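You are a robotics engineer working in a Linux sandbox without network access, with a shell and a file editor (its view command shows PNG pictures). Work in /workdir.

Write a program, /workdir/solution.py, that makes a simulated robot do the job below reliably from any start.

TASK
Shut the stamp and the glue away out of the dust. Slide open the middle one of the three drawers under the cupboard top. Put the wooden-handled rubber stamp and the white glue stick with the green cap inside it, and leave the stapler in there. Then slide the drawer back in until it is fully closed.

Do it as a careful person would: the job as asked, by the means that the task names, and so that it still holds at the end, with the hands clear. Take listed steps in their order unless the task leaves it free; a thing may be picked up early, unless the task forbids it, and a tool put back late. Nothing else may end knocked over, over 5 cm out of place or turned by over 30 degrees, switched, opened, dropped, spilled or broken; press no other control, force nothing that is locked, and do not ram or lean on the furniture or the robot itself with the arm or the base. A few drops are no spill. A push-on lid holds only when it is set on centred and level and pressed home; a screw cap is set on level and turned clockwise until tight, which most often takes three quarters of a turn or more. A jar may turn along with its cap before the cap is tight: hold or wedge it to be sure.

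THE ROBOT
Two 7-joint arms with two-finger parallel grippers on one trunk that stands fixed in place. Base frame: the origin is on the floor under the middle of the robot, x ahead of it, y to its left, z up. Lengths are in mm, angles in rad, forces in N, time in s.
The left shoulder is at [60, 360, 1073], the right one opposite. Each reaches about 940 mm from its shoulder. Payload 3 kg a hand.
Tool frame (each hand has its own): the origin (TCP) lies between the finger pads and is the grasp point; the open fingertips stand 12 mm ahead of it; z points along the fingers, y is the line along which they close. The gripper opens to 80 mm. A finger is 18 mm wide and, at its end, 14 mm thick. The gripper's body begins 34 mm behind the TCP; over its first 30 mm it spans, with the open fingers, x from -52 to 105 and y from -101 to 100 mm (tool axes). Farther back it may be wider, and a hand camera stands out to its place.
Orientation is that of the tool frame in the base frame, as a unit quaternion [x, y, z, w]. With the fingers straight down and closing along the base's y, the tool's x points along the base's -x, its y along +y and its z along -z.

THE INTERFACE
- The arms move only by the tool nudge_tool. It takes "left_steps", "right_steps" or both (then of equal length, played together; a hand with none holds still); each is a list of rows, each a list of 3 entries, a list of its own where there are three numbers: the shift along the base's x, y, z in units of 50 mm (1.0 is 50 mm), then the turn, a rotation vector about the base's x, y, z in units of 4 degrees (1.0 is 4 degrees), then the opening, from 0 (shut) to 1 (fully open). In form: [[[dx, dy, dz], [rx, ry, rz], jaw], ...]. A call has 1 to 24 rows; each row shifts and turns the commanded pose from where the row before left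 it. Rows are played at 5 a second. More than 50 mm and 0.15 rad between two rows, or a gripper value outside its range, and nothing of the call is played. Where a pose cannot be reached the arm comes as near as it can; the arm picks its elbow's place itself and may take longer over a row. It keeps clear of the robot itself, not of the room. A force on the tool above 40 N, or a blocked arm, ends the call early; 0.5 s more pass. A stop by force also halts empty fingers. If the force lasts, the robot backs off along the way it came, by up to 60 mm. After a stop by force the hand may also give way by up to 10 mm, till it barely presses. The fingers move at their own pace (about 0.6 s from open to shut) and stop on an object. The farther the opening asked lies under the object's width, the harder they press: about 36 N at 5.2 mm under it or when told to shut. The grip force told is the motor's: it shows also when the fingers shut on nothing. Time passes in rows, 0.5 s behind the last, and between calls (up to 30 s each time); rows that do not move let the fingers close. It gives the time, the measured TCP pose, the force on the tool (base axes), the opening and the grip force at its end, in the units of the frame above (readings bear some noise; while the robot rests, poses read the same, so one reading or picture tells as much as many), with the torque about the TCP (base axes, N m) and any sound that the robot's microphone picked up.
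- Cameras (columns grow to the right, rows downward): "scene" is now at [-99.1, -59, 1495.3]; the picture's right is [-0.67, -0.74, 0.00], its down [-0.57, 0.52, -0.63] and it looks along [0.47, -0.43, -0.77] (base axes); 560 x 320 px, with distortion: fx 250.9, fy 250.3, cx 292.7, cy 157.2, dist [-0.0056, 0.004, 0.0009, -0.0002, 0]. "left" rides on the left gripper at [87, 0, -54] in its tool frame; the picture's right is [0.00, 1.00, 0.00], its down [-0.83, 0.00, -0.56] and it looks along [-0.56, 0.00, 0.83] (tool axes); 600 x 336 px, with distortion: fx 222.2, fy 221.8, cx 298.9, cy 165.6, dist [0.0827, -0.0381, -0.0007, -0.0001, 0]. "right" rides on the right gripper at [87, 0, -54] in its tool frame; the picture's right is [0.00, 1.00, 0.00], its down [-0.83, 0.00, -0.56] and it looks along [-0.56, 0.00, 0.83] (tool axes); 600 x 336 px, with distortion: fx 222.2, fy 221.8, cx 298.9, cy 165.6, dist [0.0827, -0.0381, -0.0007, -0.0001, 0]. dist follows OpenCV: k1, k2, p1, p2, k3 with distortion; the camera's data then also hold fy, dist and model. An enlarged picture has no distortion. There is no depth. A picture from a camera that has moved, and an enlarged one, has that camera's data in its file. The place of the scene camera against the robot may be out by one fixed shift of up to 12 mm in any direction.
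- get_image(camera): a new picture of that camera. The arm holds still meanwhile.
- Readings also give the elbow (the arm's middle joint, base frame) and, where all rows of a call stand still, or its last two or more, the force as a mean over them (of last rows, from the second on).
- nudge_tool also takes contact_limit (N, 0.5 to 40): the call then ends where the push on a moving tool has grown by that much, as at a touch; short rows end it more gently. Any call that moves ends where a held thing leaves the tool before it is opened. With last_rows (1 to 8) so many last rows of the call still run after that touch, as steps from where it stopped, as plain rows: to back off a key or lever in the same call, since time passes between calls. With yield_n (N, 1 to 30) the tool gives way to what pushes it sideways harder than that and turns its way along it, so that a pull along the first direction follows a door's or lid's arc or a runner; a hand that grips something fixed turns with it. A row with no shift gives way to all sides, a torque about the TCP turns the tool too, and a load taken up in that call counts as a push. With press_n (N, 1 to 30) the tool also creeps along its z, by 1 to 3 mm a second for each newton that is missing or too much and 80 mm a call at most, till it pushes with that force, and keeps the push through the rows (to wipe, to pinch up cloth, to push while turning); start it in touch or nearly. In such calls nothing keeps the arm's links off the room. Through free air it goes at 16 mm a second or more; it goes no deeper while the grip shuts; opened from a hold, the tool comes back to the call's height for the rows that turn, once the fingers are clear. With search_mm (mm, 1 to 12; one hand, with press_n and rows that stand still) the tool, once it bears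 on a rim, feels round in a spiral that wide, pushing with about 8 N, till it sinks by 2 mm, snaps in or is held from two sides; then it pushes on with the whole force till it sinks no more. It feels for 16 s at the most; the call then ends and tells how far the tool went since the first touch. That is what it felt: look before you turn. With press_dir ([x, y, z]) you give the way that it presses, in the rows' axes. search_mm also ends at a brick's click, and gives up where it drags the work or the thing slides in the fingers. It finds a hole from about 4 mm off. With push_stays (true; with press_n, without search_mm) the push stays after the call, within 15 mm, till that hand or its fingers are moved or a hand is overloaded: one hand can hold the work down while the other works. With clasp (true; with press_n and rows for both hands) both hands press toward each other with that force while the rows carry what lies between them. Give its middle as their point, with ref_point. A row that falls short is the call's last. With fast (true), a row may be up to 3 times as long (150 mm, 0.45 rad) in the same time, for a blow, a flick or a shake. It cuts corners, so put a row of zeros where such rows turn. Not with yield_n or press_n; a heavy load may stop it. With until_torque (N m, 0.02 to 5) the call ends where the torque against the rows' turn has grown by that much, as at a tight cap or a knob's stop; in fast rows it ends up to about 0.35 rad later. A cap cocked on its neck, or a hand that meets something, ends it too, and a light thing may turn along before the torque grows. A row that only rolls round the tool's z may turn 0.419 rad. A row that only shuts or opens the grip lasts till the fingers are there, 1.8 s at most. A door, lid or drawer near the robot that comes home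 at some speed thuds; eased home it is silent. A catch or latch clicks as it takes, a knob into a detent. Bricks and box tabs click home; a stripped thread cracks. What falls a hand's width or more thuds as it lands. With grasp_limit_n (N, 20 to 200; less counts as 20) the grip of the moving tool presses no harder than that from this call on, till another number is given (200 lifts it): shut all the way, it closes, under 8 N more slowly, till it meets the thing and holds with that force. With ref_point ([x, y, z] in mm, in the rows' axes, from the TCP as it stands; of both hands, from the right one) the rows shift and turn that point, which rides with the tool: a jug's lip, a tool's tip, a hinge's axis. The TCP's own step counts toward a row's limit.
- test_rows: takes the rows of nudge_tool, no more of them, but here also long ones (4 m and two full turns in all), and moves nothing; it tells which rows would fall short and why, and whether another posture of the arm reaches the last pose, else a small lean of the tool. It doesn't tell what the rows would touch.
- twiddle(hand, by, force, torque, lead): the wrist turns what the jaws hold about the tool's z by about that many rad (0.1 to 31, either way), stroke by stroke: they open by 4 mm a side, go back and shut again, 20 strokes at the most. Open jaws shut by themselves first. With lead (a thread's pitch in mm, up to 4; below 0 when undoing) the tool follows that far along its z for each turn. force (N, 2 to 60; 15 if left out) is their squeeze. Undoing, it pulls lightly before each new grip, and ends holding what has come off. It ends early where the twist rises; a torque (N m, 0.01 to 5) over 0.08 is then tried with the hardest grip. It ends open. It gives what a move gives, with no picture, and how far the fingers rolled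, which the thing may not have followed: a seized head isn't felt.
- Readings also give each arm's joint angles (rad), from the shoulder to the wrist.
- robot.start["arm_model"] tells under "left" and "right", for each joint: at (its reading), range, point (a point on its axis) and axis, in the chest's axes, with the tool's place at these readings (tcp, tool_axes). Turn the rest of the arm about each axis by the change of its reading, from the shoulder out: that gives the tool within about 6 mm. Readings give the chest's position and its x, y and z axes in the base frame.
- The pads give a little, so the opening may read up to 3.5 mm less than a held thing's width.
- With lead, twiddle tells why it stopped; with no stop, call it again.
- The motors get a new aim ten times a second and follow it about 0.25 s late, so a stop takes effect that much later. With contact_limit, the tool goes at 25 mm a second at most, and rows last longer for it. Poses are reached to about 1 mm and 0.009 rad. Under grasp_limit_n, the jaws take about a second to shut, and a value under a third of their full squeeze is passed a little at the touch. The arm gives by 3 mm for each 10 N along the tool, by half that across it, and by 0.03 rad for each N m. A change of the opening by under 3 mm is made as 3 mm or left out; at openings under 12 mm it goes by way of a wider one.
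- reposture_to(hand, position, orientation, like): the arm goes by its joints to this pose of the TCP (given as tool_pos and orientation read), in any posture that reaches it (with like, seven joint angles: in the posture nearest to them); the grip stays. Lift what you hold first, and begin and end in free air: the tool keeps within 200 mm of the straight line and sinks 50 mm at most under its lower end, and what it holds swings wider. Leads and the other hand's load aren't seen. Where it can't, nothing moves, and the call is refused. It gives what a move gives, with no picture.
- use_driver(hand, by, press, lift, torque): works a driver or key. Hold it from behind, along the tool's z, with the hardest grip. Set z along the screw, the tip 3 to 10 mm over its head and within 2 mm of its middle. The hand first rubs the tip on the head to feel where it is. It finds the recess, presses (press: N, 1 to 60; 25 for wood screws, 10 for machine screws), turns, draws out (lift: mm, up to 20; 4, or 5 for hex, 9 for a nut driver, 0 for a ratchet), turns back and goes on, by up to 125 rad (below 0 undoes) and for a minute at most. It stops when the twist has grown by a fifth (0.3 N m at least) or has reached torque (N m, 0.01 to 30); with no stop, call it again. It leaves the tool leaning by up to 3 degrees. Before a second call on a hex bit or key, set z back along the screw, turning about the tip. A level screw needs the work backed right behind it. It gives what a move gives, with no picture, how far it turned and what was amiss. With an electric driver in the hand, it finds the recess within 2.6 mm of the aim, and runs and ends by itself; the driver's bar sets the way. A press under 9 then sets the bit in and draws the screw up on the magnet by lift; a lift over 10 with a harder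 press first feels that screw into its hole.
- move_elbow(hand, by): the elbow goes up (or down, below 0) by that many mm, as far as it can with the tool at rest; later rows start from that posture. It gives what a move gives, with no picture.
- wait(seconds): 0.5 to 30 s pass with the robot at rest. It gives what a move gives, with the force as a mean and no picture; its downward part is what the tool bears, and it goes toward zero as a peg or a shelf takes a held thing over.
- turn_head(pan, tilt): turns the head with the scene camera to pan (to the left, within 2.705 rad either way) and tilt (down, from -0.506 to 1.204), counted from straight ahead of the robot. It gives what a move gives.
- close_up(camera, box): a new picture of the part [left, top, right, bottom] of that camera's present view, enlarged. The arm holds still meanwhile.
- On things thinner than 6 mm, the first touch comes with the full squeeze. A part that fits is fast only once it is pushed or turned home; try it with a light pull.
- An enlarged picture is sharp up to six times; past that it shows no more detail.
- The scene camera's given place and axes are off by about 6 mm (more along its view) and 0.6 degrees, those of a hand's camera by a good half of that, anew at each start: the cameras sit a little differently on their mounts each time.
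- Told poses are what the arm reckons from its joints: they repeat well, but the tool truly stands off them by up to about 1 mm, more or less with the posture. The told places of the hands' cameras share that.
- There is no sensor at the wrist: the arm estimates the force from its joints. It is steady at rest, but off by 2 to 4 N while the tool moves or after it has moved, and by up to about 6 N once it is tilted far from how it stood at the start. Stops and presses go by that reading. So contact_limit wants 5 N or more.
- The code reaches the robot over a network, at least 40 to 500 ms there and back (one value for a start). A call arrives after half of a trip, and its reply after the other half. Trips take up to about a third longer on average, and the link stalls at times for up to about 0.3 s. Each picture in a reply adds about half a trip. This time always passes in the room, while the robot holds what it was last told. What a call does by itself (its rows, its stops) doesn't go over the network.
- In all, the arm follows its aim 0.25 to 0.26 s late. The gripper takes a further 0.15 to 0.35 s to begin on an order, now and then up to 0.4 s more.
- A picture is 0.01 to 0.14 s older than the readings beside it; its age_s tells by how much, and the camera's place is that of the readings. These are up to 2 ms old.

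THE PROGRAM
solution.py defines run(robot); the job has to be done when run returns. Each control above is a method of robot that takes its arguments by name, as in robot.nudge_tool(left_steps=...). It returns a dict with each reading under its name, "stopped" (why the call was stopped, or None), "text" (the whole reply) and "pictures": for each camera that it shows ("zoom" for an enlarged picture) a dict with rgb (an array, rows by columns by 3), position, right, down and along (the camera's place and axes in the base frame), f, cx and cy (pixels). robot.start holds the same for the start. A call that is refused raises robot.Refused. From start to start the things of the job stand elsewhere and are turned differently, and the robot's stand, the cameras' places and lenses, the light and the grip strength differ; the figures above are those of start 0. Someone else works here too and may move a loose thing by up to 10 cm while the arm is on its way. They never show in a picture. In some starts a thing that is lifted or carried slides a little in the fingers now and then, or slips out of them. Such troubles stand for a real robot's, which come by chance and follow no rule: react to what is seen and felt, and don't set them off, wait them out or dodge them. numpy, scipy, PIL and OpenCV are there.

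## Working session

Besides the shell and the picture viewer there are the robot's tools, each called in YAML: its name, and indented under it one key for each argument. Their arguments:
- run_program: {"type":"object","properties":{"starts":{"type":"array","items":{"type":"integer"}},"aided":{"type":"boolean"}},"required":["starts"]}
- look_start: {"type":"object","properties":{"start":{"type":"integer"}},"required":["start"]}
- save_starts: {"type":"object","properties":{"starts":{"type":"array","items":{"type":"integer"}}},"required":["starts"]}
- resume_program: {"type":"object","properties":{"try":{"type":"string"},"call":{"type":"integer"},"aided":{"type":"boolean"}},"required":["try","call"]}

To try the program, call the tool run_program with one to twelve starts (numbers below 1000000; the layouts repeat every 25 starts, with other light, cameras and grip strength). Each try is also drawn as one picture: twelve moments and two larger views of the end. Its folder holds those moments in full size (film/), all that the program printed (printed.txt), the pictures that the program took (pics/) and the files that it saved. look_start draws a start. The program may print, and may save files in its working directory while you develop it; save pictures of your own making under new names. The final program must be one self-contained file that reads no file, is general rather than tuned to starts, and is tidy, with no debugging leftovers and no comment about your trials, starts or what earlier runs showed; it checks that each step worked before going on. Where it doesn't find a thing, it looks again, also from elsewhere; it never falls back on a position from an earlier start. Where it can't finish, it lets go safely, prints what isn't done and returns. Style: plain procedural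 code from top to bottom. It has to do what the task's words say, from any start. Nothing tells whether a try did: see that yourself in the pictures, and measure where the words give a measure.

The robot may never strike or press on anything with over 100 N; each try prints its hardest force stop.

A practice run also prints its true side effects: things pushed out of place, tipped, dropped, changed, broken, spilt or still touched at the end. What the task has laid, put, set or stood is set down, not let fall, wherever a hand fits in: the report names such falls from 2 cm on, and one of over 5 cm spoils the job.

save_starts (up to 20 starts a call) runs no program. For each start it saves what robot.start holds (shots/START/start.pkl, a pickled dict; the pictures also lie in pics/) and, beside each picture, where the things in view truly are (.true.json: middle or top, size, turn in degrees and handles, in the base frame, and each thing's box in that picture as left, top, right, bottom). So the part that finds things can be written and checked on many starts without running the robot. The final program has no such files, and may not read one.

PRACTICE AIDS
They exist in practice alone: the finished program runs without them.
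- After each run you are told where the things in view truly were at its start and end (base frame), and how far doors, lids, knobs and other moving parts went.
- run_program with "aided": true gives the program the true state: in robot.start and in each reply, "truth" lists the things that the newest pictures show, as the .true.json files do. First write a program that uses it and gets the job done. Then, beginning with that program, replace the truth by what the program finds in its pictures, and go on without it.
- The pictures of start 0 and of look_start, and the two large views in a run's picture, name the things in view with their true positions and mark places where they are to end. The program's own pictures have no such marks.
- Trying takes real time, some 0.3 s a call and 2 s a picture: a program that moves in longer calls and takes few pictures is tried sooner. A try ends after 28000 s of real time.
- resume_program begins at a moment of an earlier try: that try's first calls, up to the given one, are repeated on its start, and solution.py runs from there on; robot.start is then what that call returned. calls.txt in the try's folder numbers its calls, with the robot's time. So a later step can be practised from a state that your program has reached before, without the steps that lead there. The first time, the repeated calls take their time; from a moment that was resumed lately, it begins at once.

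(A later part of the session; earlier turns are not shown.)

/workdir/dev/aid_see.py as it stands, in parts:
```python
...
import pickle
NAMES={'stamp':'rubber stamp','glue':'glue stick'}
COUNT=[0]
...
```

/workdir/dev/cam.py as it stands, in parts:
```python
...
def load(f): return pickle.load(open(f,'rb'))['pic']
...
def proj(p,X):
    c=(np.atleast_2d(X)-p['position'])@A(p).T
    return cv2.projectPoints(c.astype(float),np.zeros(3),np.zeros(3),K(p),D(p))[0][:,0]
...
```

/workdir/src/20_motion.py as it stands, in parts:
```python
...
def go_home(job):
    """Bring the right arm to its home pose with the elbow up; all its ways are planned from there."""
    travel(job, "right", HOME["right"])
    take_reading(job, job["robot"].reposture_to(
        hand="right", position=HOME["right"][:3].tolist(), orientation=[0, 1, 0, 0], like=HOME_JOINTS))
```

```bash
cd /workdir; cat > dev/c1.py <<'EOF'
import sys,glob,pickle,cv2,numpy as np
sys.path.insert(0,'dev');from cam import *
fs=sys.argv[1:]
rows=[]
for f in fs:
    d=pickle.load(open(f,'rb'));p=d['pic'];t=d['truth'].get('rubber stamp')
    if t is None: continue
    u,v=proj(p,np.array(t['centre']))[0];dist=np.linalg.norm(np.array(t['centre'])-p['position']);h=int(p['f']*85/dist)
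    rgb=cv2.GaussianBlur(p['rgb'].astype(np.float32),(0,0),1.0)+1
    L=np.log(rgb);a=L[...,0]-L[...,1];b=L[...,1]-L[...,2];l=L.mean(2)
    def crop(x): return cv2.resize(cv2.getRectSubPix(x.astype(np.float32),(2*h,2*h),(float(u),float(v))),(200,200),interpolation=cv2.INTER_LINEAR)
    ca,cb=crop(a),crop(b)
    hue=np.degrees(np.arctan2(ca,cb));sat=np.hypot(ca,cb)
    def g(x,r):
        x=np.clip(128+(x-np.median(x))/r*128,0,255).astype(np.uint8);return np.dstack([x]*3)
    im=np.dstack([crop(p['rgb'][...,k]) for k in (2,1,0)]).astype(np.uint8)
    cv2.putText(im,f.split('/')[1][4:]+f.split('/')[2][3:-4],(2,12),0,0.4,(0,255,255),1)
    print(f,round(dist),np.median(ca).round(2),np.median(cb).round(2))
    rows.append(np.hstack([im,g(hue,12),g(sat,0.2),g(crop(l),0.5)]))
if len(rows)%2: rows.append(rows[0]*0)
cv2.imwrite('dev/m0.png',np.vstack([np.hstack(rows[i:i+2]) for i in range(0,len(rows),2)]))
EOF
python3 dev/c1.py runs/014_start{2,4,5,6,7,8}/*{survey2,stamp_b95}.pkl 2>&1 | head -20
```

```text
runs/014_start2/005_survey2.pkl 369 0.28 0.49
runs/014_start2/013_stamp_b95.pkl 192 0.28 0.5
runs/014_start2/019_stamp_b95.pkl 189 0.28 0.47
runs/014_start4/005_survey2.pkl 256 0.28 0.49
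runs/014_start4/022_survey2.pkl 397 0.03 0.09
runs/014_start4/007_stamp_b95.pkl 189 0.28 0.5
runs/014_start5/005_survey2.pkl 284 0.31 0.54
runs/014_start5/007_stamp_b95.pkl 190 0.29 0.48
runs/014_start6/005_survey2.pkl 261 0.31 0.55
runs/014_start6/013_stamp_b95.pkl 191 0.3 0.52
runs/014_start7/005_survey2.pkl 276 0.27 0.5
runs/014_start7/007_stamp_b95.pkl 184 0.24 0.38
runs/014_start8/005_survey2.pkl 250 0.29 0.49
runs/014_start8/007_stamp_b95.pkl 188 0.29 0.48
```

View /workdir/dev/m0.png

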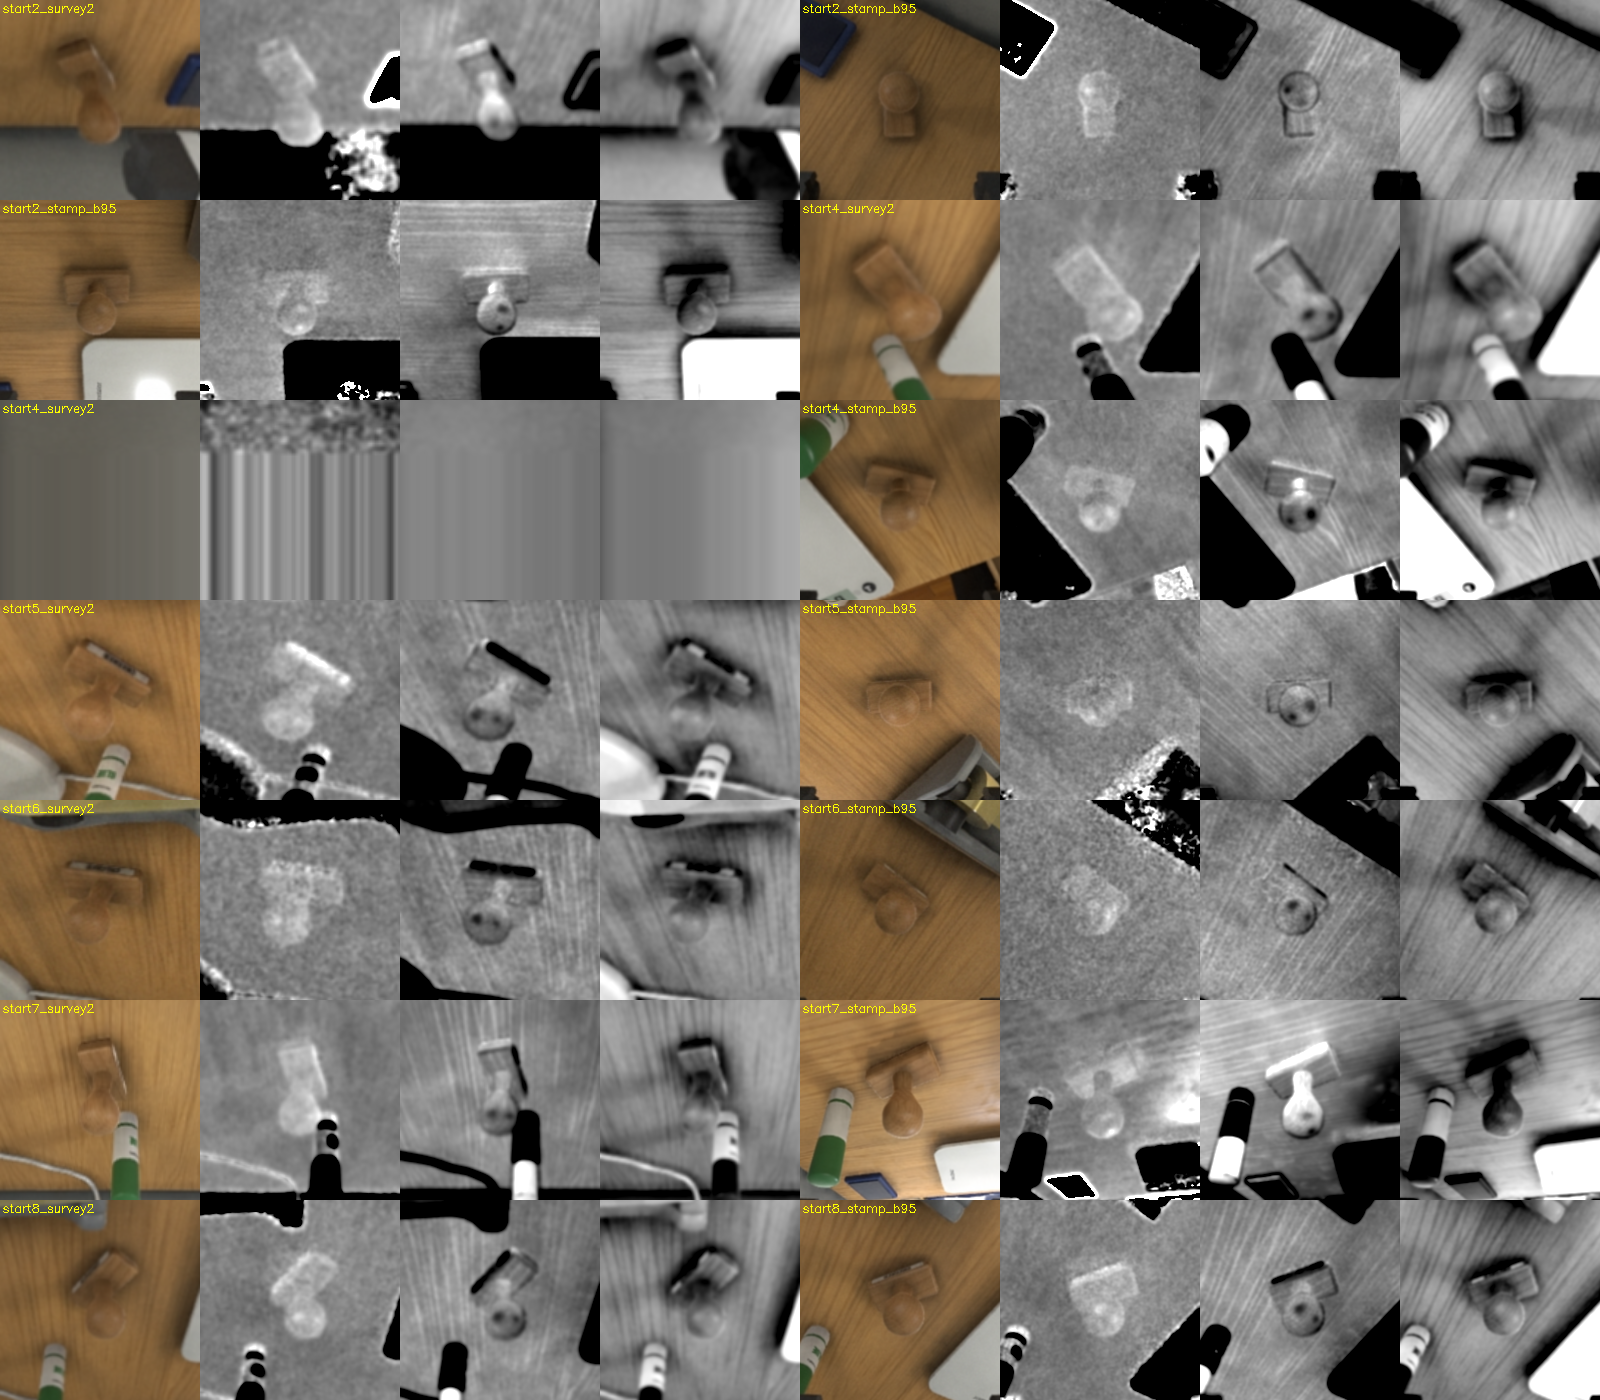

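```bash
cd /workdir; cat > dev/c2.py <<'EOF'
import sys,glob,pickle,cv2,numpy as np
sys.path.insert(0,'dev');from cam import *
fs=sorted(sum([glob.glob(f'runs/01[024]_*/*{t}.pkl') for t in ('survey?','stamp_b95','stamp_b45','glue_b95')],[]))
def hues(rgb):
    out={}
    L=np.log(rgb+1);out['log']=np.degrees(np.arctan2(L[...,0]-L[...,1],L[...,1]-L[...,2]))
    for n,g in (('g1',1),('g1.5',1.5),('g2.2',2.2)):
        L=rgb**g;out[n]=np.degrees(np.arctan2(L[...,0]-L[...,1],L[...,1]-L[...,2]))
    L=rgb**.5;out['g.5']=np.degrees(np.arctan2(L[...,0]-L[...,1],L[...,1]-L[...,2]))
    return out
R={}
for f in fs:
    d=pickle.load(open(f,'rb'));p=d['pic'];t=d['truth'].get('rubber stamp')
    if t is None or t['centre'][2]<800: continue
    c=np.array(t['centre']);dist=np.linalg.norm(c-p['position'])
    rgb=cv2.GaussianBlur(p['rgb'].astype(np.float32),(0,0),1.5)
    m=np.zeros(rgb.shape[:2],np.uint8);k=np.r_[c[:2],861];u,v=proj(p,k)[0];cv2.circle(m,(int(u),int(v)),int(10*p['f']/np.linalg.norm(k-p['position'])),1,-1)
    a=np.radians(t['yaw']);e=np.array([np.cos(a),np.sin(a),0]);n=np.array([-e[1],e[0],0])
    mb=np.zeros_like(m);cv2.fillConvexPoly(mb,proj(p,[np.r_[c[:2],817]+i*26*e+j*11*n for i,j in((1,1),(1,-1),(-1,-1),(-1,1))]).astype(np.int32),1)
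    sat=(rgb[...,0]-rgb[...,2])/(rgb[...,0]+1);wood=cv2.erode(((sat>0.35)&(rgb[...,0]>rgb[...,1]*1.15)).astype(np.uint8),np.ones((7,7)))>0
    hx,hy=d['truth']['tape dispenser']['centre'][:2] if 'tape dispenser' in d['truth'] else (None,None)
    if hx is None: continue
    G=np.array([(hx-111+x,hy+25+y,800) for x in range(40,440,6) for y in range(-200,300,6)],float)
    G=G[(np.linalg.norm(G[:,:2]-c[:2],axis=1)>20)&((G-p['position'])@np.array(p['along'])/np.linalg.norm(G-p['position'],axis=1)>0.6)]
    uv=proj(p,G).round().astype(int);uv=uv[(uv>=0).all(1)&(uv<[600,336]).all(1)]
    big=cv2.dilate(m|mb,np.ones((25,25)))
    uv=uv[wood[uv[:,1],uv[:,0]]&(big[uv[:,1],uv[:,0]]==0)]
    if (m&wood).sum()<30: continue
    for n_,h in hues(rgb).items():
        b=h[uv[:,1],uv[:,0]];m0=np.median(b)
        R.setdefault(n_,[]).append((m0,np.median(h[(m>0)&wood])-m0,np.median(h[(mb>0)&wood])-m0 if (mb&wood).sum() else np.nan,np.percentile(b,16)-m0,np.percentile(b,84)-m0,np.percentile(b,98)-m0,np.median(sat[uv[:,1],uv[:,0]]),np.percentile(sat[uv[:,1],uv[:,0]],2)))
np.set_printoptions(precision=2,suppress=True,linewidth=200)
print('bg knob block p16 p84 p98 sat sat2')
for n,r in R.items(): print(n,len(r));print(np.nanpercentile(r,[0,10,50,90,100],axis=0))
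EOF
python3 dev/c2.py
```

```text
bg knob block p16 p84 p98 sat sat2
log 63
[[26.31 -1.83 -0.33 -2.44  0.6   1.27  0.46  0.37]
 [26.74  1.25  1.25 -1.7   0.81  1.75  0.51  0.4 ]
 [28.9   4.37  3.81 -1.01  1.29  2.91  0.55  0.48]
 [31.21  5.78  4.86 -0.68  2.47  5.42  0.59  0.54]
 [32.21  7.54  5.96 -0.63  4.29  7.32  0.6   0.57]]
g1 63
[[35.02  0.62  1.33 -1.62  0.66  1.24  0.46  0.37]
 [37.    1.99  2.43 -1.27  0.73  1.59  0.51  0.4 ]
 [39.2   5.11  4.29 -0.97  1.07  2.26  0.55  0.48]
 [41.5   6.87  5.41 -0.68  1.66  3.73  0.59  0.54]
 [42.64  8.14  6.22 -0.56  2.5   5.22  0.6   0.57]]
g1.5 63
[[39.59  1.06  1.14 -1.71  0.65  1.33  0.46  0.37]
 [42.25  2.45  3.06 -1.39  0.72  1.53  0.51  0.4 ]
 [44.78  4.82  4.35 -0.97  0.97  2.06  0.55  0.48]
 [47.1   7.14  5.54 -0.7   1.31  3.03  0.59  0.54]
 [48.26  8.08  6.75 -0.57  2.12  4.96  0.6   0.57]]
g2.2 63
[[45.71  1.73  0.87 -3.2   0.65  1.31  0.46  0.37]
 [49.37  2.37  2.89 -1.67  0.71  1.53  0.51  0.4 ]
 [52.27  4.5   4.16 -1.11  0.96  1.97  0.55  0.48]
 [54.83  7.13  5.3  -0.76  1.45  3.28  0.59  0.54]
 [55.71  8.16  6.94 -0.67  2.24  4.9   0.6   0.57]]
g.5 63
[[30.63 -0.3   0.79 -1.85  0.62  1.17  0.46  0.37]
 [31.83  1.59  1.53 -1.41  0.76  1.7   0.51  0.4 ]
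 [33.77  4.62  4.04 -0.99  1.15  2.58  0.55  0.48]
 [36.06  6.38  5.3  -0.66  2.09  4.29  0.59  0.54]
 [37.05  7.93  5.58 -0.59  3.15  5.93  0.6   0.57]]/workdir/dev/c2.py:19: RuntimeWarning: invalid value encountered in cast
  mb=np.zeros_like(m);cv2.fillConvexPoly(mb,proj(p,[np.r_[c[:2],817]+i*26*e+j*11*n for i,j in((1,1),(1,-1),(-1,-1),(-1,1))]).astype(np.int32),1)
```

```bash
cd /workdir && ls && ls src dev runs && cat src/10_model.py
```

```text
dev
pics
runs
shots
solution.py
src
start0
dev:
a.png
aid_run.py
aid_see.py
b.png
c1.py
c2.py
cam.py
e1.py
e2.py
e3.py
e4.py
e5.py
fake.py
kin.py
lib0.py
m0.png
m1.png
mont.py
mp.py
ov.py
pull.py
smoke.py
t1.py
t2.py
t3.py

runs:
002_start1
003_start0
004_start15
005_start15
006_start9
007_start9
008_start0
009_start0
010_start0
010_start1
011_start0
012_start2
012_start3
012_start4
012_start5
012_start6
012_start7
013_start10
013_start11
013_start12
013_start2
013_start4
013_start5
013_start6
013_start7
013_start8
013_start9
014_start12
014_start17
014_start2
014_start4
014_start5
014_start6
014_start7
014_start8

src:
10_model.py
20_motion.py
40_plan.py
"""Open the middle drawer, put the rubber stamp and the glue stick into it, and shut it.

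Lengths are in mm. A tool pose is (x, y, z, yaw, roll, tilt) with the angles in degrees: all zero
is fingers down, closing along y; tilt leans the hand about the line along which the fingers close.
"""
import cv2
import numpy as np
from scipy import ndimage, optimize
from scipy.spatial.transform import Rotation

# The cupboard. x and y count from the middle of the shut middle drawer's handle, z from the floor.
HANDLE_Z = 705
HANDLE_HALF = 48
DRAWER_PITCH = 231
TOP_Z = 800
TOP_X = (26, 458)
TOP_HALF = 364
PANEL_X = (32, 50)
PANEL_Z = 771
WALL_Z = 747
INSIDE_X = 60
INSIDE_HALF = 99
FLOOR_Z = 649
OPEN_BY = 278

# The two things: height, width between the fingers, and the height at which they are gripped.
HEIGHT = {"stamp": 78, "glue": 97}
WIDTH = {"stamp": 30, "glue": 24}
GRIP_Z = {"stamp": 58, "glue": 76}

# The right arm (the left one is its mirror image): link lengths, joint ranges, resting postures.
LINKS = [(0, 333, 0), (0, 0, -1), (0, 316, 1), (82.5, 0, 1), (-82.5, 384, -1), (0, 0, 1), (88, 0, 1)]
JOINT_SIGN = np.array([1, 1, 1, -1, 1, -1, 1])
JOINT_ZERO = np.array([0, 0, 0, 0, 0, np.pi, np.pi / 4])
JOINT_LOW = np.array([-2.862, -1.728, -1.8, 0.55, -2.862, -0.576, -3.648])
JOINT_HIGH = np.array([2.862, 1.728, 1.8, 3.037, 2.862, 3.124, 2.077])
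ARM_BASE = np.array([60, -360, 740])
MIRROR = {"right": np.array([1, 1, 1, 1, 1, 1]), "left": np.array([1, -1, 1, -1, -1, 1])}
HOME = {"right": np.array([440.0, -220, 1060, 0, 0, 0]), "left": np.array([420.0, 140, 1060, 0, 0, 0])}
HOME_JOINTS = [0.25, -0.43, 0.1, 2.54, 0.05, 1.03, 0.3]
PARK = {"right": np.array([380.0, -400, 1260, 0, 0, 0]), "left": np.array([340.0, 400, 1150, 0, 0, 0])}
FINGERS_DOWN = np.diag([-1.0, 1.0, -1.0])

# Balls that cover an arm: link (7 is the tool frame), centre in that link's frame, radius.
BALLS = np.array(
    [(0, 0, 0, -170, 65), (0, 0, -20, -90, 65), (0, 0, -55, 0, 70), (1, 0, 0, 55, 70),
     (1, 0, -90, 10, 70), (1, 0, -170, 0, 68), (2, 10, 5, -80, 68), (2, 82, 45, 0, 70),
     (3, 0, 0, 45, 70), (3, -75, 80, 5, 68), (4, 0, 0, -230, 66), (4, 0, 25, -180, 62),
     (4, 0, 65, -125, 48), (4, 0, 83, -65, 48), (4, 0, 80, 0, 58), (4, 0, 30, 0, 58),
     (5, 0, 0, 0, 58), (5, 45, 15, 5, 58), (5, 88, 35, 0, 55), (5, 88, -10, 0, 54),
     (6, 0, 0, 70, 50), (6, 50, 50, 80, 32)]
    + [(7, 0, y, -49, 16) for y in range(-88, 89, 11)]
    + [(7, 0, y, -72, 23) for y in range(-80, 81, 20)]
    + [(7, 0, y, -92, 28) for y in range(-75, 76, 30)]
    + [(7, -41, 0, -55, 17), (7, -41, 0, -76, 17), (7, 92, 0, -66, 23), (7, 58, 0, -78, 14)], float)
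BALL_LINK = BALLS[:, 0].astype(int)
NEAR = 60.0
MIN_GAP = 4.0


class GiveUp(Exception):
    """The job cannot be carried on."""


# ---------------------------------------------------------------- arm model and clearance

def tool_axes(poses):
    """The tool's axes, as columns, for an array of poses."""
    poses = np.asarray(poses, float)
    angles = poses[..., 3:].reshape(-1, 3) * [1, 1, -1]
    axes = Rotation.from_euler("ZXY", angles, degrees=True).as_matrix() @ FINGERS_DOWN
    return axes.reshape(poses.shape[:-1] + (3, 3))


def shifted(poses, x=0.0, y=0.0, z=0.0, back=0.0):
    """The poses moved along the base's axes, and drawn back along the fingers."""
    poses = np.array(poses, float)
    poses[..., :3] += np.array([x, y, z]) - back * tool_axes(poses)[..., 2]
    return poses


def link_frames(joints):
    """The frames of the right arm's seven links and of its tool, for an array of postures."""
    angles = joints * JOINT_SIGN + JOINT_ZERO
    frame = np.eye(4)
    frame[:3, 3] = ARM_BASE
    frames = []
    for i, (offset, length, twist) in enumerate(LINKS):
        bend = np.array([[1, 0, 0, offset], [0, twist == 0, -twist, -length * twist],
                         [0, twist, twist == 0, length * (twist == 0)], [0, 0, 0, 1]], float)
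        spin = np.zeros(angles.shape[:-1] + (4, 4))
        spin[..., 0, 0] = spin[..., 1, 1] = np.cos(angles[..., i])
        spin[..., 1, 0] = np.sin(angles[..., i])
        spin[..., 0, 1] = -spin[..., 1, 0]
        spin[..., 2, 2] = spin[..., 3, 3] = 1
        frame = frame @ bend @ spin
        frames.append(frame)
    s = np.sqrt(0.5)
    frames.append(frame @ np.array([[-s, -s, 0, 0], [s, -s, 0, 0], [0, 0, 1, 207], [0, 0, 0, 1]]))
    return np.stack(frames, -3)


def steps_between(start, end, mm, degrees):
    """Poses on the straight way from start to end (without start), at most so far apart."""
    change = end - start
    count = max(np.linalg.norm(change[..., :3], axis=-1).max() / mm,
                np.linalg.norm(change[..., 3:], axis=-1).max() / degrees, 1)
    count = int(np.ceil(count - 1e-6))
    return [start + change * (i + 1) / count for i in range(count)]


def follow(hand, joints, poses):
    """Foresee the arm's postures along rows of poses: it takes the least joint motion.

    Returns the postures, and for each whether it is reached smoothly and off the joints' ends.
    """
    postures, reached = [], []
    for pose in poses:
        pose = pose * MIRROR[hand]
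        axes, before = tool_axes(pose), joints
        for _ in range(4):
            frames = link_frames(joints)
            tool = frames[:, 7]
            turn = 0.5 * np.cross(tool[:, :3, :3], axes, axis=1).sum(2)
            error = np.hstack([(pose[:, :3] - tool[:, :3, 3]) / 1000, turn])
            hinges = frames[:, :7, :3, 2] * JOINT_SIGN[:, None]
            levers = (tool[:, None, :3, 3] - frames[:, :7, :3, 3]) / 1000
            jacobian = np.concatenate([np.cross(hinges, levers), hinges], 2)
            square = jacobian.transpose(0, 2, 1) @ jacobian + 1e-5 * np.eye(6)
            joints = joints + np.clip((jacobian @ np.linalg.solve(square, error[..., None]))[..., 0], -0.5, 0.5)
        room = np.minimum(joints - JOINT_LOW, JOINT_HIGH - joints).min(1)
        room_before = np.minimum(before - JOINT_LOW, JOINT_HIGH - before).min(1)
        postures.append(joints)
        reached.append((np.abs(error).max(1) < 0.0015) & (np.abs(joints - before).max(1) < 0.45)
                       & ((room > 0.15) | (room > room_before - 0.01)))
    return np.stack(postures, 1), np.stack(reached, 1)


def arm_balls(hand, postures):
    """Where the arm's balls are, in the base frame."""
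    frames = link_frames(postures)[..., BALL_LINK, :3, :]
    centres = np.einsum("...ij,...j->...i", frames[..., :3], BALLS[:, 1:4]) + frames[..., 3]
    return centres * MIRROR[hand][:3]


def box(x, y, z):
    """A solid from three ranges: centre, half sizes, yaw and the radius added round its outline."""
    spans = np.array([x, y, z], float)
    return np.r_[spans.mean(1), np.abs(spans[:, 1] - spans[:, 0]) / 2, 0, 0]


def post(x, y, z, radius):
    """An upright cylinder as a solid."""
    return np.array([x, y, np.mean(z), 0, 0, (z[1] - z[0]) / 2, 0, radius], float)


def gaps(centres, radii, solids):
    """The least gap between balls (the last axis but one) and the solids, NEAR at the most."""
    points = centres.reshape(-1, 3).astype(np.float32)
    radii = np.broadcast_to(radii, centres.shape[:-1]).ravel()
    least = np.full(len(points), NEAR, np.float32)
    for solid in solids:
        reach = np.hypot(solid[3], solid[4]) + solid[7] if solid[6] else solid[3] + solid[7]
        close = np.flatnonzero((np.abs(points[:, 2] - solid[2]) < solid[5] + radii + NEAR)
                               & (np.abs(points[:, 0] - solid[0]) < reach + radii + NEAR))
        x, y, z = (points[close] - solid[:3]).T
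        c, s = np.cos(np.radians(solid[6])), np.sin(np.radians(solid[6]))
        across = np.hypot(np.maximum(np.abs(c * x + s * y) - solid[3], 0),
                          np.maximum(np.abs(c * y - s * x) - solid[4], 0)) - solid[7]
        gap = np.hypot(np.maximum(across, 0), np.maximum(np.abs(z) - solid[5], 0)) - radii[close]
        least[close] = np.minimum(least[close], gap)
    return least.reshape(centres.shape[:-1]).min(-1)


def finger_balls(opening):
    """Balls (x, y, z, radius) that cover both fingers, in the tool frame."""
    return np.array([(0, side * (opening / 2 + out), z, radius) for side in (-1, 1)
                     for out, z, radius in ((7, 4, 9), (8, -6, 9), (14, -18, 10), (18, -28, 10))], float)


def furniture(job):
    """The solids of the room that stand fixed about the cupboard."""
    solids = np.array([
        box(TOP_X, (-TOP_HALF, TOP_HALF), (778, TOP_Z)),
        box((PANEL_X[0], TOP_X[1]), (-350, 350), (0, 778)),
        box((-5, 32), (-290, -172), (699, 711)),
        box((-5, 32), (172, 290), (699, 711)),
        box((478, 900), (-2000, 2000), (0, 3000)),
        box((-2000, 900), (-900, -428), (0, 3000)),
        box((-1200, 80), (-500, -385), (985, 1025)),
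        box((-270, 480), (410, 2000), (0, 800)),
        box((435, 480), (-45, 35), (840, 1030)),
        post(345, -255, (TOP_Z, 830), 88),
        box((330, 405), (-275, -235), (830, 1100)),
        box((170, 400), (-275, -235), (1070, 1240)),
        post(130, -255, (1100, 1190), 82),
        post(155, -255, (1190, 1258), 50)])
    solids[:, :2] += job["handle"]
    return list(solids)


def drawer_solids(job, pulled):
    """The middle drawer's front, and its walls, when it is pulled out so far."""
    solids = np.array([
        box(PANEL_X, (-116, 116), (635, PANEL_Z)),
        box((PANEL_X[1], INSIDE_X), (-113, 113), (635, WALL_Z)),
        box((INSIDE_X, 410), (INSIDE_HALF, 113), (635, WALL_Z)),
        box((INSIDE_X, 410), (-113, -INSIDE_HALF), (635, WALL_Z))])
    solids[:, :2] += job["handle"] - [pulled, 0]
    return list(solids)


def robot_solids(job, hand):
    """What of the robot itself an arm has to keep clear of: platform, mast, feet, the other arm."""
    other = "left" if hand == "right" else "right"
    solids = [box((-190, 163), (-497, 497), (0, 740)), post(-150, 0, (740, 1650), 70),
              box((-75, 135), (-440, -245), (740, 870)), box((-75, 135), (245, 440), (740, 870))]
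    centres = arm_balls(other, np.array(job["state"][other + "_joint angles"]))
    keep = (BALL_LINK < 7) | (BALLS[:, 4] > 22)
    return solids + [post(x, y, (z - r, z + r), r + 15) for (x, y, z), r in zip(centres[keep], BALLS[keep, 4])]


def foresee(job, hand, ways, solids, opening, joints=None, load=None):
    """Try ways (way, waypoint, pose) on the model, starting in the present or the given postures.

    load holds for each way the balls of a carried thing in the tool frame. Returns the least gap
    at each step of each way (below zero from where the way fails), and the postures at the ends.
    """
    ways = np.asarray(ways, float)
    if joints is None:
        joints = np.tile(job["state"][hand + "_joint angles"], (len(ways), 1))
    poses = [pose for i in range(ways.shape[1] - 1) for pose in steps_between(ways[:, i], ways[:, i + 1], 20, 7)]
    postures, reached = follow(hand, joints, poses)
    poses = np.stack(poses, 1)
    centres = arm_balls(hand, postures)
    moving, lower, outer = BALL_LINK > 1, BALL_LINK <= 1, BALLS[:, 4] * (BALL_LINK > 4) > 22
    gap = gaps(centres[:, :, moving], BALLS[moving, 4], solids + robot_solids(job, hand))
    spans = np.linalg.norm(centres[:, :, lower, None] - centres[:, :, None, outer], axis=-1)
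    gap = np.minimum(gap, (spans - BALLS[lower, 4, None] - BALLS[outer, 4]).min((2, 3)))
    riding = np.tile(finger_balls(opening), (len(ways), 1, 1))
    if load is not None:
        riding = np.concatenate([riding, load], 1)
    centres = poses[:, :, None, :3] + riding[:, None, :, :3] @ tool_axes(poses).swapaxes(-1, -2)
    gap = np.minimum(gap, gaps(centres, riding[:, None, :, 3], solids))
    return np.where(np.logical_and.accumulate(reached, 1), gap, -NEAR), postures[:, -1]
```

```bash
cd /workdir && cat src/20_motion.py src/40_plan.py
```

```text
# ---------------------------------------------------------------- moving the arms

def take_reading(job, reply):
    """Keep the readings of a reply."""
    job["state"] = reply
    return reply


def measured_pose(job, hand, near):
    """The hand's pose as read, with its angles in the turn nearest to those of the pose near."""
    axes = Rotation.from_quat(job["state"][hand + "_orientation"]).as_matrix() @ FINGERS_DOWN
    angles = Rotation.from_matrix(axes).as_euler("ZXY", degrees=True) * [1, 1, -1]
    return np.r_[job["state"][hand + "_tool_pos"], near[3:] + (angles - near[3:] + 180) % 360 - 180]


def drive(job, hand, way, opening, mm=36, degrees=6, **limits):
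    """Move through the waypoints, so many mm and degrees a row. True if nothing stopped the hand."""
    poses = [job["pose"][hand]]
    for target in way:
        poses += steps_between(poses[-1], np.asarray(target, float), mm, degrees)
    poses = np.array(poses)
    axes = tool_axes(poses)
    turns = Rotation.from_matrix(axes[1:] @ axes[:-1].swapaxes(1, 2)).as_rotvec(degrees=True)
    rows = [[(shift / 50).tolist(), (turn / 4).tolist(), opening / 80]
            for shift, turn in zip(np.diff(poses[:, :3], axis=0), turns)]
    for first in range(0, len(rows), 24):
        reply = take_reading(job, job["robot"].nudge_tool(**{hand + "_steps": rows[first:first + 24]}, **limits))
        job["pose"][hand] = poses[min(first + 24, len(rows))]
        LOG(job, hand, job["pose"][hand], reply)
        if reply["stopped"] or miss(job, hand) > 15:
            job["pose"][hand] = measured_pose(job, hand, poses[min(first + 12, len(rows))])
            return False
    return True


def miss(job, hand):
    """How far the hand stands from its commanded pose; a degree counts as a mm."""
    return np.linalg.norm(measured_pose(job, hand, job["pose"][hand]) - job["pose"][hand])


def go(job, hand, way, opening, **pace):
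    """A move through free air, which has to succeed."""
    arrived = drive(job, hand, way, opening, **pace)
    if arrived and miss(job, hand) > 3.5:
        job["pose"][hand] = measured_pose(job, hand, job["pose"][hand])
        arrived = drive(job, hand, way[-1:], opening, **pace) and miss(job, hand) < 7
    if not arrived:
        raise GiveUp(f"the {hand} hand did not get where it was sent ({job['state']['stopped']})")


def set_fingers(job, hand, opening, **limits):
    """Open or shut the fingers with the hand at rest, and return the opening that they read."""
    rows = [[[0, 0, 0], [0, 0, 0], opening / 80]] * 4
    reply = take_reading(job, job["robot"].nudge_tool(**{hand + "_steps": rows}, **limits))
    if reply["stopped"]:
        job["pose"][hand] = measured_pose(job, hand, job["pose"][hand])
    LOG(job, hand, job["pose"][hand], reply)
    return reply[hand + "_opening"]


def from_here(job, hand, *waypoints):
    """Ways that begin at the hand's present pose; each waypoint is one pose, or one for each way."""
    return np.stack(np.broadcast_arrays(*map(np.atleast_2d, (job["pose"][hand],) + waypoints)), 1)


def travel(job, hand, goal, opening=80):
    """Go to a pose in free air: straight, or by a higher way where the straight one is tight."""
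    here = job["pose"][hand]
    if np.abs(goal - here).max() < 1:
        return
    halfway, home = (here + goal) / 2, np.r_[HOME[hand][:3], (here[3:] + goal[3:]) / 2]
    raised = [np.r_[pose[:2], max(pose[2], 1010), pose[3:]] for pose in (here, goal)]
    ways = from_here(job, hand, [halfway, raised[0], shifted(here, back=60), shifted(here, z=40)],
                     [halfway, raised[1], home, home], goal)
    gap, _ = foresee(job, hand, ways, all_solids(job), opening)
    allowed = np.minimum(gap[:, :1], 0)
    score = np.minimum((gap - allowed).min(1), 20) + gap.mean(1) / 20 - np.arange(len(ways))
    best = score.argmax()
    if (gap - allowed)[best].min() < 0 or gap[best].min() <= -NEAR:
        raise GiveUp(f"the {hand} hand has no clear way")
    go(job, hand, ways[best, 1:], opening)



def go_home(job):
    """Bring the right arm to its home pose with the elbow up; all its ways are planned from there."""
    travel(job, "right", HOME["right"])
    take_reading(job, job["robot"].reposture_to(
        hand="right", position=HOME["right"][:3].tolist(), orientation=[0, 1, 0, 0], like=HOME_JOINTS))

# ---------------------------------------------------------------- what stands about

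SHAPE = {"glue": np.array([(0, 0, z, 13) for z in range(12, 86, 12)], float),
         "stamp": np.array([(x, y, 9, 10) for x in (-23, 0, 23) for y in (-8, 8)]
                           + [(0, 0, 38, 11), (0, 0, 62, 16)], float)}


def thing_balls(name, place):
    """Balls (x, y, z, radius) that cover a thing at place = (x, y, z of its foot, yaw)."""
    turned = Rotation.from_euler("z", place[3], degrees=True).apply(SHAPE[name][:, :3])
    return np.c_[turned + place[:3], SHAPE[name][:, 3]]


def all_solids(job, without=None):
    """Everything that the arms have to keep clear of."""
    solids = furniture(job) + drawer_solids(job, job["pulled"]) + job["clutter"]
    if job["stapler"] is not None:
        solids.append(job["stapler"] - np.eye(8)[0] * job["pulled"])
    for name, place in job["place"].items():
        if name != without:
            solids += [post(x, y, (z - r, z + r), r) for x, y, z, r in thing_balls(name, place)]
    return solids


# ---------------------------------------------------------------- the drawer

def handle_grip(job):
    """The right hand's pose on the handle: from the front left and a little above."""
    return np.r_[job["handle"] - [job["pulled"], 0], HANDLE_Z, 90, -65, -30]


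def way_to_handle(job):
    """Waypoints from the right hand's home to the handle; they turn the wrist the way it can go."""
    grip = handle_grip(job)
    before = shifted(grip, back=30)
    aside = shifted(before, x=-5, y=120, z=70)
    turned = np.r_[max(grip[0] - 40, 520), grip[1] + 140, 1000, 90, 0, -30]
    return [turned, aside, before, grip]


def handle_reach(job):
    """How far the right hand can draw the drawer out before its wrist comes near the platform."""
    way = way_to_handle(job)
    _, joints = foresee(job, "right", from_here(job, "right", *way), furniture(job), 30)
    gap, _ = foresee(job, "right", [[way[-1], shifted(way[-1], x=-280)]], furniture(job), 30, joints)
    return min(job["pulled"] + 20 * (np.minimum.accumulate(gap[0]) > 8).sum(), OPEN_BY)


def slide(job, hand, pulled):
    """Slide the held drawer gently till it is out so far. True if nothing stopped it."""
    start = job["pose"][hand]
    stroke = job["pulled"] - pulled
    count = int(abs(stroke) / 7) + 4
    eased = (1 - np.cos(np.linspace(0, np.pi, count + 1)[1:])) / 2
    done = drive(job, hand, [shifted(start, x=stroke * part) for part in eased], 0)
    job["pulled"] -= job["pose"][hand][0] - start[0]
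    return done


def slide_by_handle(job, pulled):
    """Take the handle with the right hand, slide the drawer till it is out so far, and let go."""
    go_home(job)
    way = way_to_handle(job)
    gap, _ = foresee(job, "right", from_here(job, "right", *way), furniture(job), 30)
    if gap.min() < 0:
        raise GiveUp("the right hand cannot reach the handle")
    go(job, "right", way[:-1], 30)
    drive(job, "right", way[-1:], 30, mm=6, contact_limit=12)
    if 6 < set_fingers(job, "right", 0) < 14:
        if slide(job, "right", max(pulled, 8)) and pulled == 0:
            drive(job, "right", [shifted(job["pose"]["right"], x=20)], 0, mm=0.6, contact_limit=10)
            job["pulled"] = job["handle"][0] - job["state"]["right_tool_pos"][0]
    set_fingers(job, "right", 30)
    way = way_to_handle(job)
    go(job, "right", [shifted(job["pose"]["right"], back=30)], 30, mm=12)
    go(job, "right", [way[1], way[0], HOME["right"]], 30)


def slide_by_front(job, pulled):
    """Pinch the drawer's front from above with the left hand, slide it so far out, and let go."""
    go_home(job)
    travel(job, "right", PARK["right"])
    travel(job, "left", HOME["left"])
    x = job["handle"][0] - job["pulled"] + np.mean(PANEL_X)
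    grips = np.array([(x, job["handle"][1] + y, PANEL_Z + z, yaw, 0, -tilt * np.sign(yaw))
                      for z in (-5, 0) for y in (0, 50) for tilt in (0, 12) for yaw in (-90, 90)])
    ends = shifted(grips, x=job["pulled"] - pulled)
    ways = from_here(job, "left", shifted(grips, z=170), grips, ends, shifted(ends, z=170), HOME["left"])
    gap, _ = foresee(job, "left", ways, furniture(job) + job["clutter"] + standing_solids(job), 50)
    best = (np.minimum(gap.min(1), 10) - 0.3 * np.arange(len(grips))).argmax()
    if gap[best].min() < 2:
        raise GiveUp("the left hand cannot reach the drawer's front")
    go(job, "left", [ways[best, 1], shifted(grips[best], z=35)], 50)
    drive(job, "left", [grips[best]], 50, mm=6, contact_limit=10)
    if 13 < set_fingers(job, "left", 0) < 23:
        slide(job, "left", pulled)
    set_fingers(job, "left", 50)
    go(job, "left", [shifted(job["pose"]["left"], z=170), HOME["left"]], 50)
    travel(job, "left", PARK["left"])


def standing_solids(job):
    return [post(x, y, (z - r, z + r), r) for name, place in job["place"].items() for x, y, z, r in thing_balls(name, place)]


# ---------------------------------------------------------------- planning a pick and a place

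LOOK_BACK = 95
GRASP_OPENING = 76


def grasp_choices(job, name):
    """The grasps of a thing that the right hand can get to, with their gaps and postures."""
    x, y, z, _ = job["place"][name]
    grasps = np.array([(x, y, z + GRIP_Z[name], yaw, 0, tilt)
                       for tilt in (0, 10, -10, 20, -20, 30, -30, 38, -38, 45, -45, -53, -60) for yaw in range(-90, 241, 15)], float)
    ways = from_here(job, "right", shifted(grasps, back=LOOK_BACK, z=40), shifted(grasps, back=LOOK_BACK), grasps)
    gap, joints = foresee(job, "right", ways, all_solids(job, name), GRASP_OPENING)
    gap = gap.min(1)
    return grasps[gap > MIN_GAP], gap[gap > MIN_GAP], joints[gap > MIN_GAP]


def drawer_spots(job, name):
    """Where in the open drawer a thing might be stood, as (x, y, z, the hand's yaw)."""
    left, middle = job["handle"][0] - job["pulled"], job["handle"][1]
    return np.array([(left + x, middle + y, FLOOR_Z, yaw) for x in (110, 145, 165, 177, 190, 210, 245)
                     for y in (-58, 58) for yaw in (-105, -90, -75, 0, 75, 90, 105, 180, 255)], float)


def carried_balls(name, place, grasps):
    """The balls of a thing in the tool frame of each grasp."""
    balls = thing_balls(name, place)
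    centres = (balls[None, :, :3] - grasps[:, None, :3]) @ tool_axes(grasps)
    return np.concatenate([centres, np.broadcast_to(balls[None, :, 3:], centres.shape[:2] + (1,))], 2)


def plan_carry(job, name, grasps, grasp_gaps, joints, spots, spot_costs, least=MIN_GAP):
    """The best way to carry a thing from one of the grasps to one of the spots, or None."""
    place, solids = job["place"][name], all_solids(job, name)
    which, where = (index.ravel() for index in np.indices((len(grasps), len(spots))))
    goals = np.c_[spots[where, :2], spots[where, 2] + grasps[which, 2] - place[2], spots[where, 3], grasps[which, 4:]]
    load = carried_balls(name, place, grasps)[which]
    opening = WIDTH[name] + 18
    hand = np.vstack([BALLS[BALL_LINK == 7, 1:], finger_balls(opening)])
    riding = np.concatenate([np.tile(hand, (len(goals), 1, 1)), load], 1)
    centres = goals[:, None, :3] + riding[..., :3] @ tool_axes(goals).swapaxes(1, 2)
    centres[:, len(hand):, 2] += 18
    fit = gaps(centres, riding[..., 3], solids)
    cost = (spot_costs[where] + 0.35 * np.abs(grasps[which, 5]) + 0.02 * np.abs(goals[:, 3] - grasps[which, 3])
            - 0.5 * np.minimum(grasp_gaps[which], 25))
    order = np.argsort(cost - 1.5 * np.minimum(fit, 16))
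    order = order[fit[order] > least]
    for first in range(0, min(len(order), 1200), 150):
        pick = order[first:first + 150]
        start, goal = grasps[which[pick]], goals[pick]
        up = shifted(start, z=TOP_Z + 100 - place[2])
        over = np.c_[goal[:, :2], up[:, 2], goal[:, 3:]]
        ways = np.stack([start, up, over, goal], 1)
        short = np.stack([start, up, over, shifted(goal, z=18)], 1)
        gap, _ = foresee(job, "right", short, solids, opening, joints[which[pick]], load[pick])
        gap = np.minimum(gap.min(1), fit[pick])
        if gap.max() > least:
            best = np.where(gap > least, cost[pick] - 1.5 * np.minimum(gap, 16), np.inf).argmin()
            print("plan", name, ways[best, 0].round().tolist(), ways[best, -1, [0, 1, 3]].round().tolist(), int(gap[best]), int(grasp_gaps[which[pick[best]]]))
            return ways[best]
    return None
```

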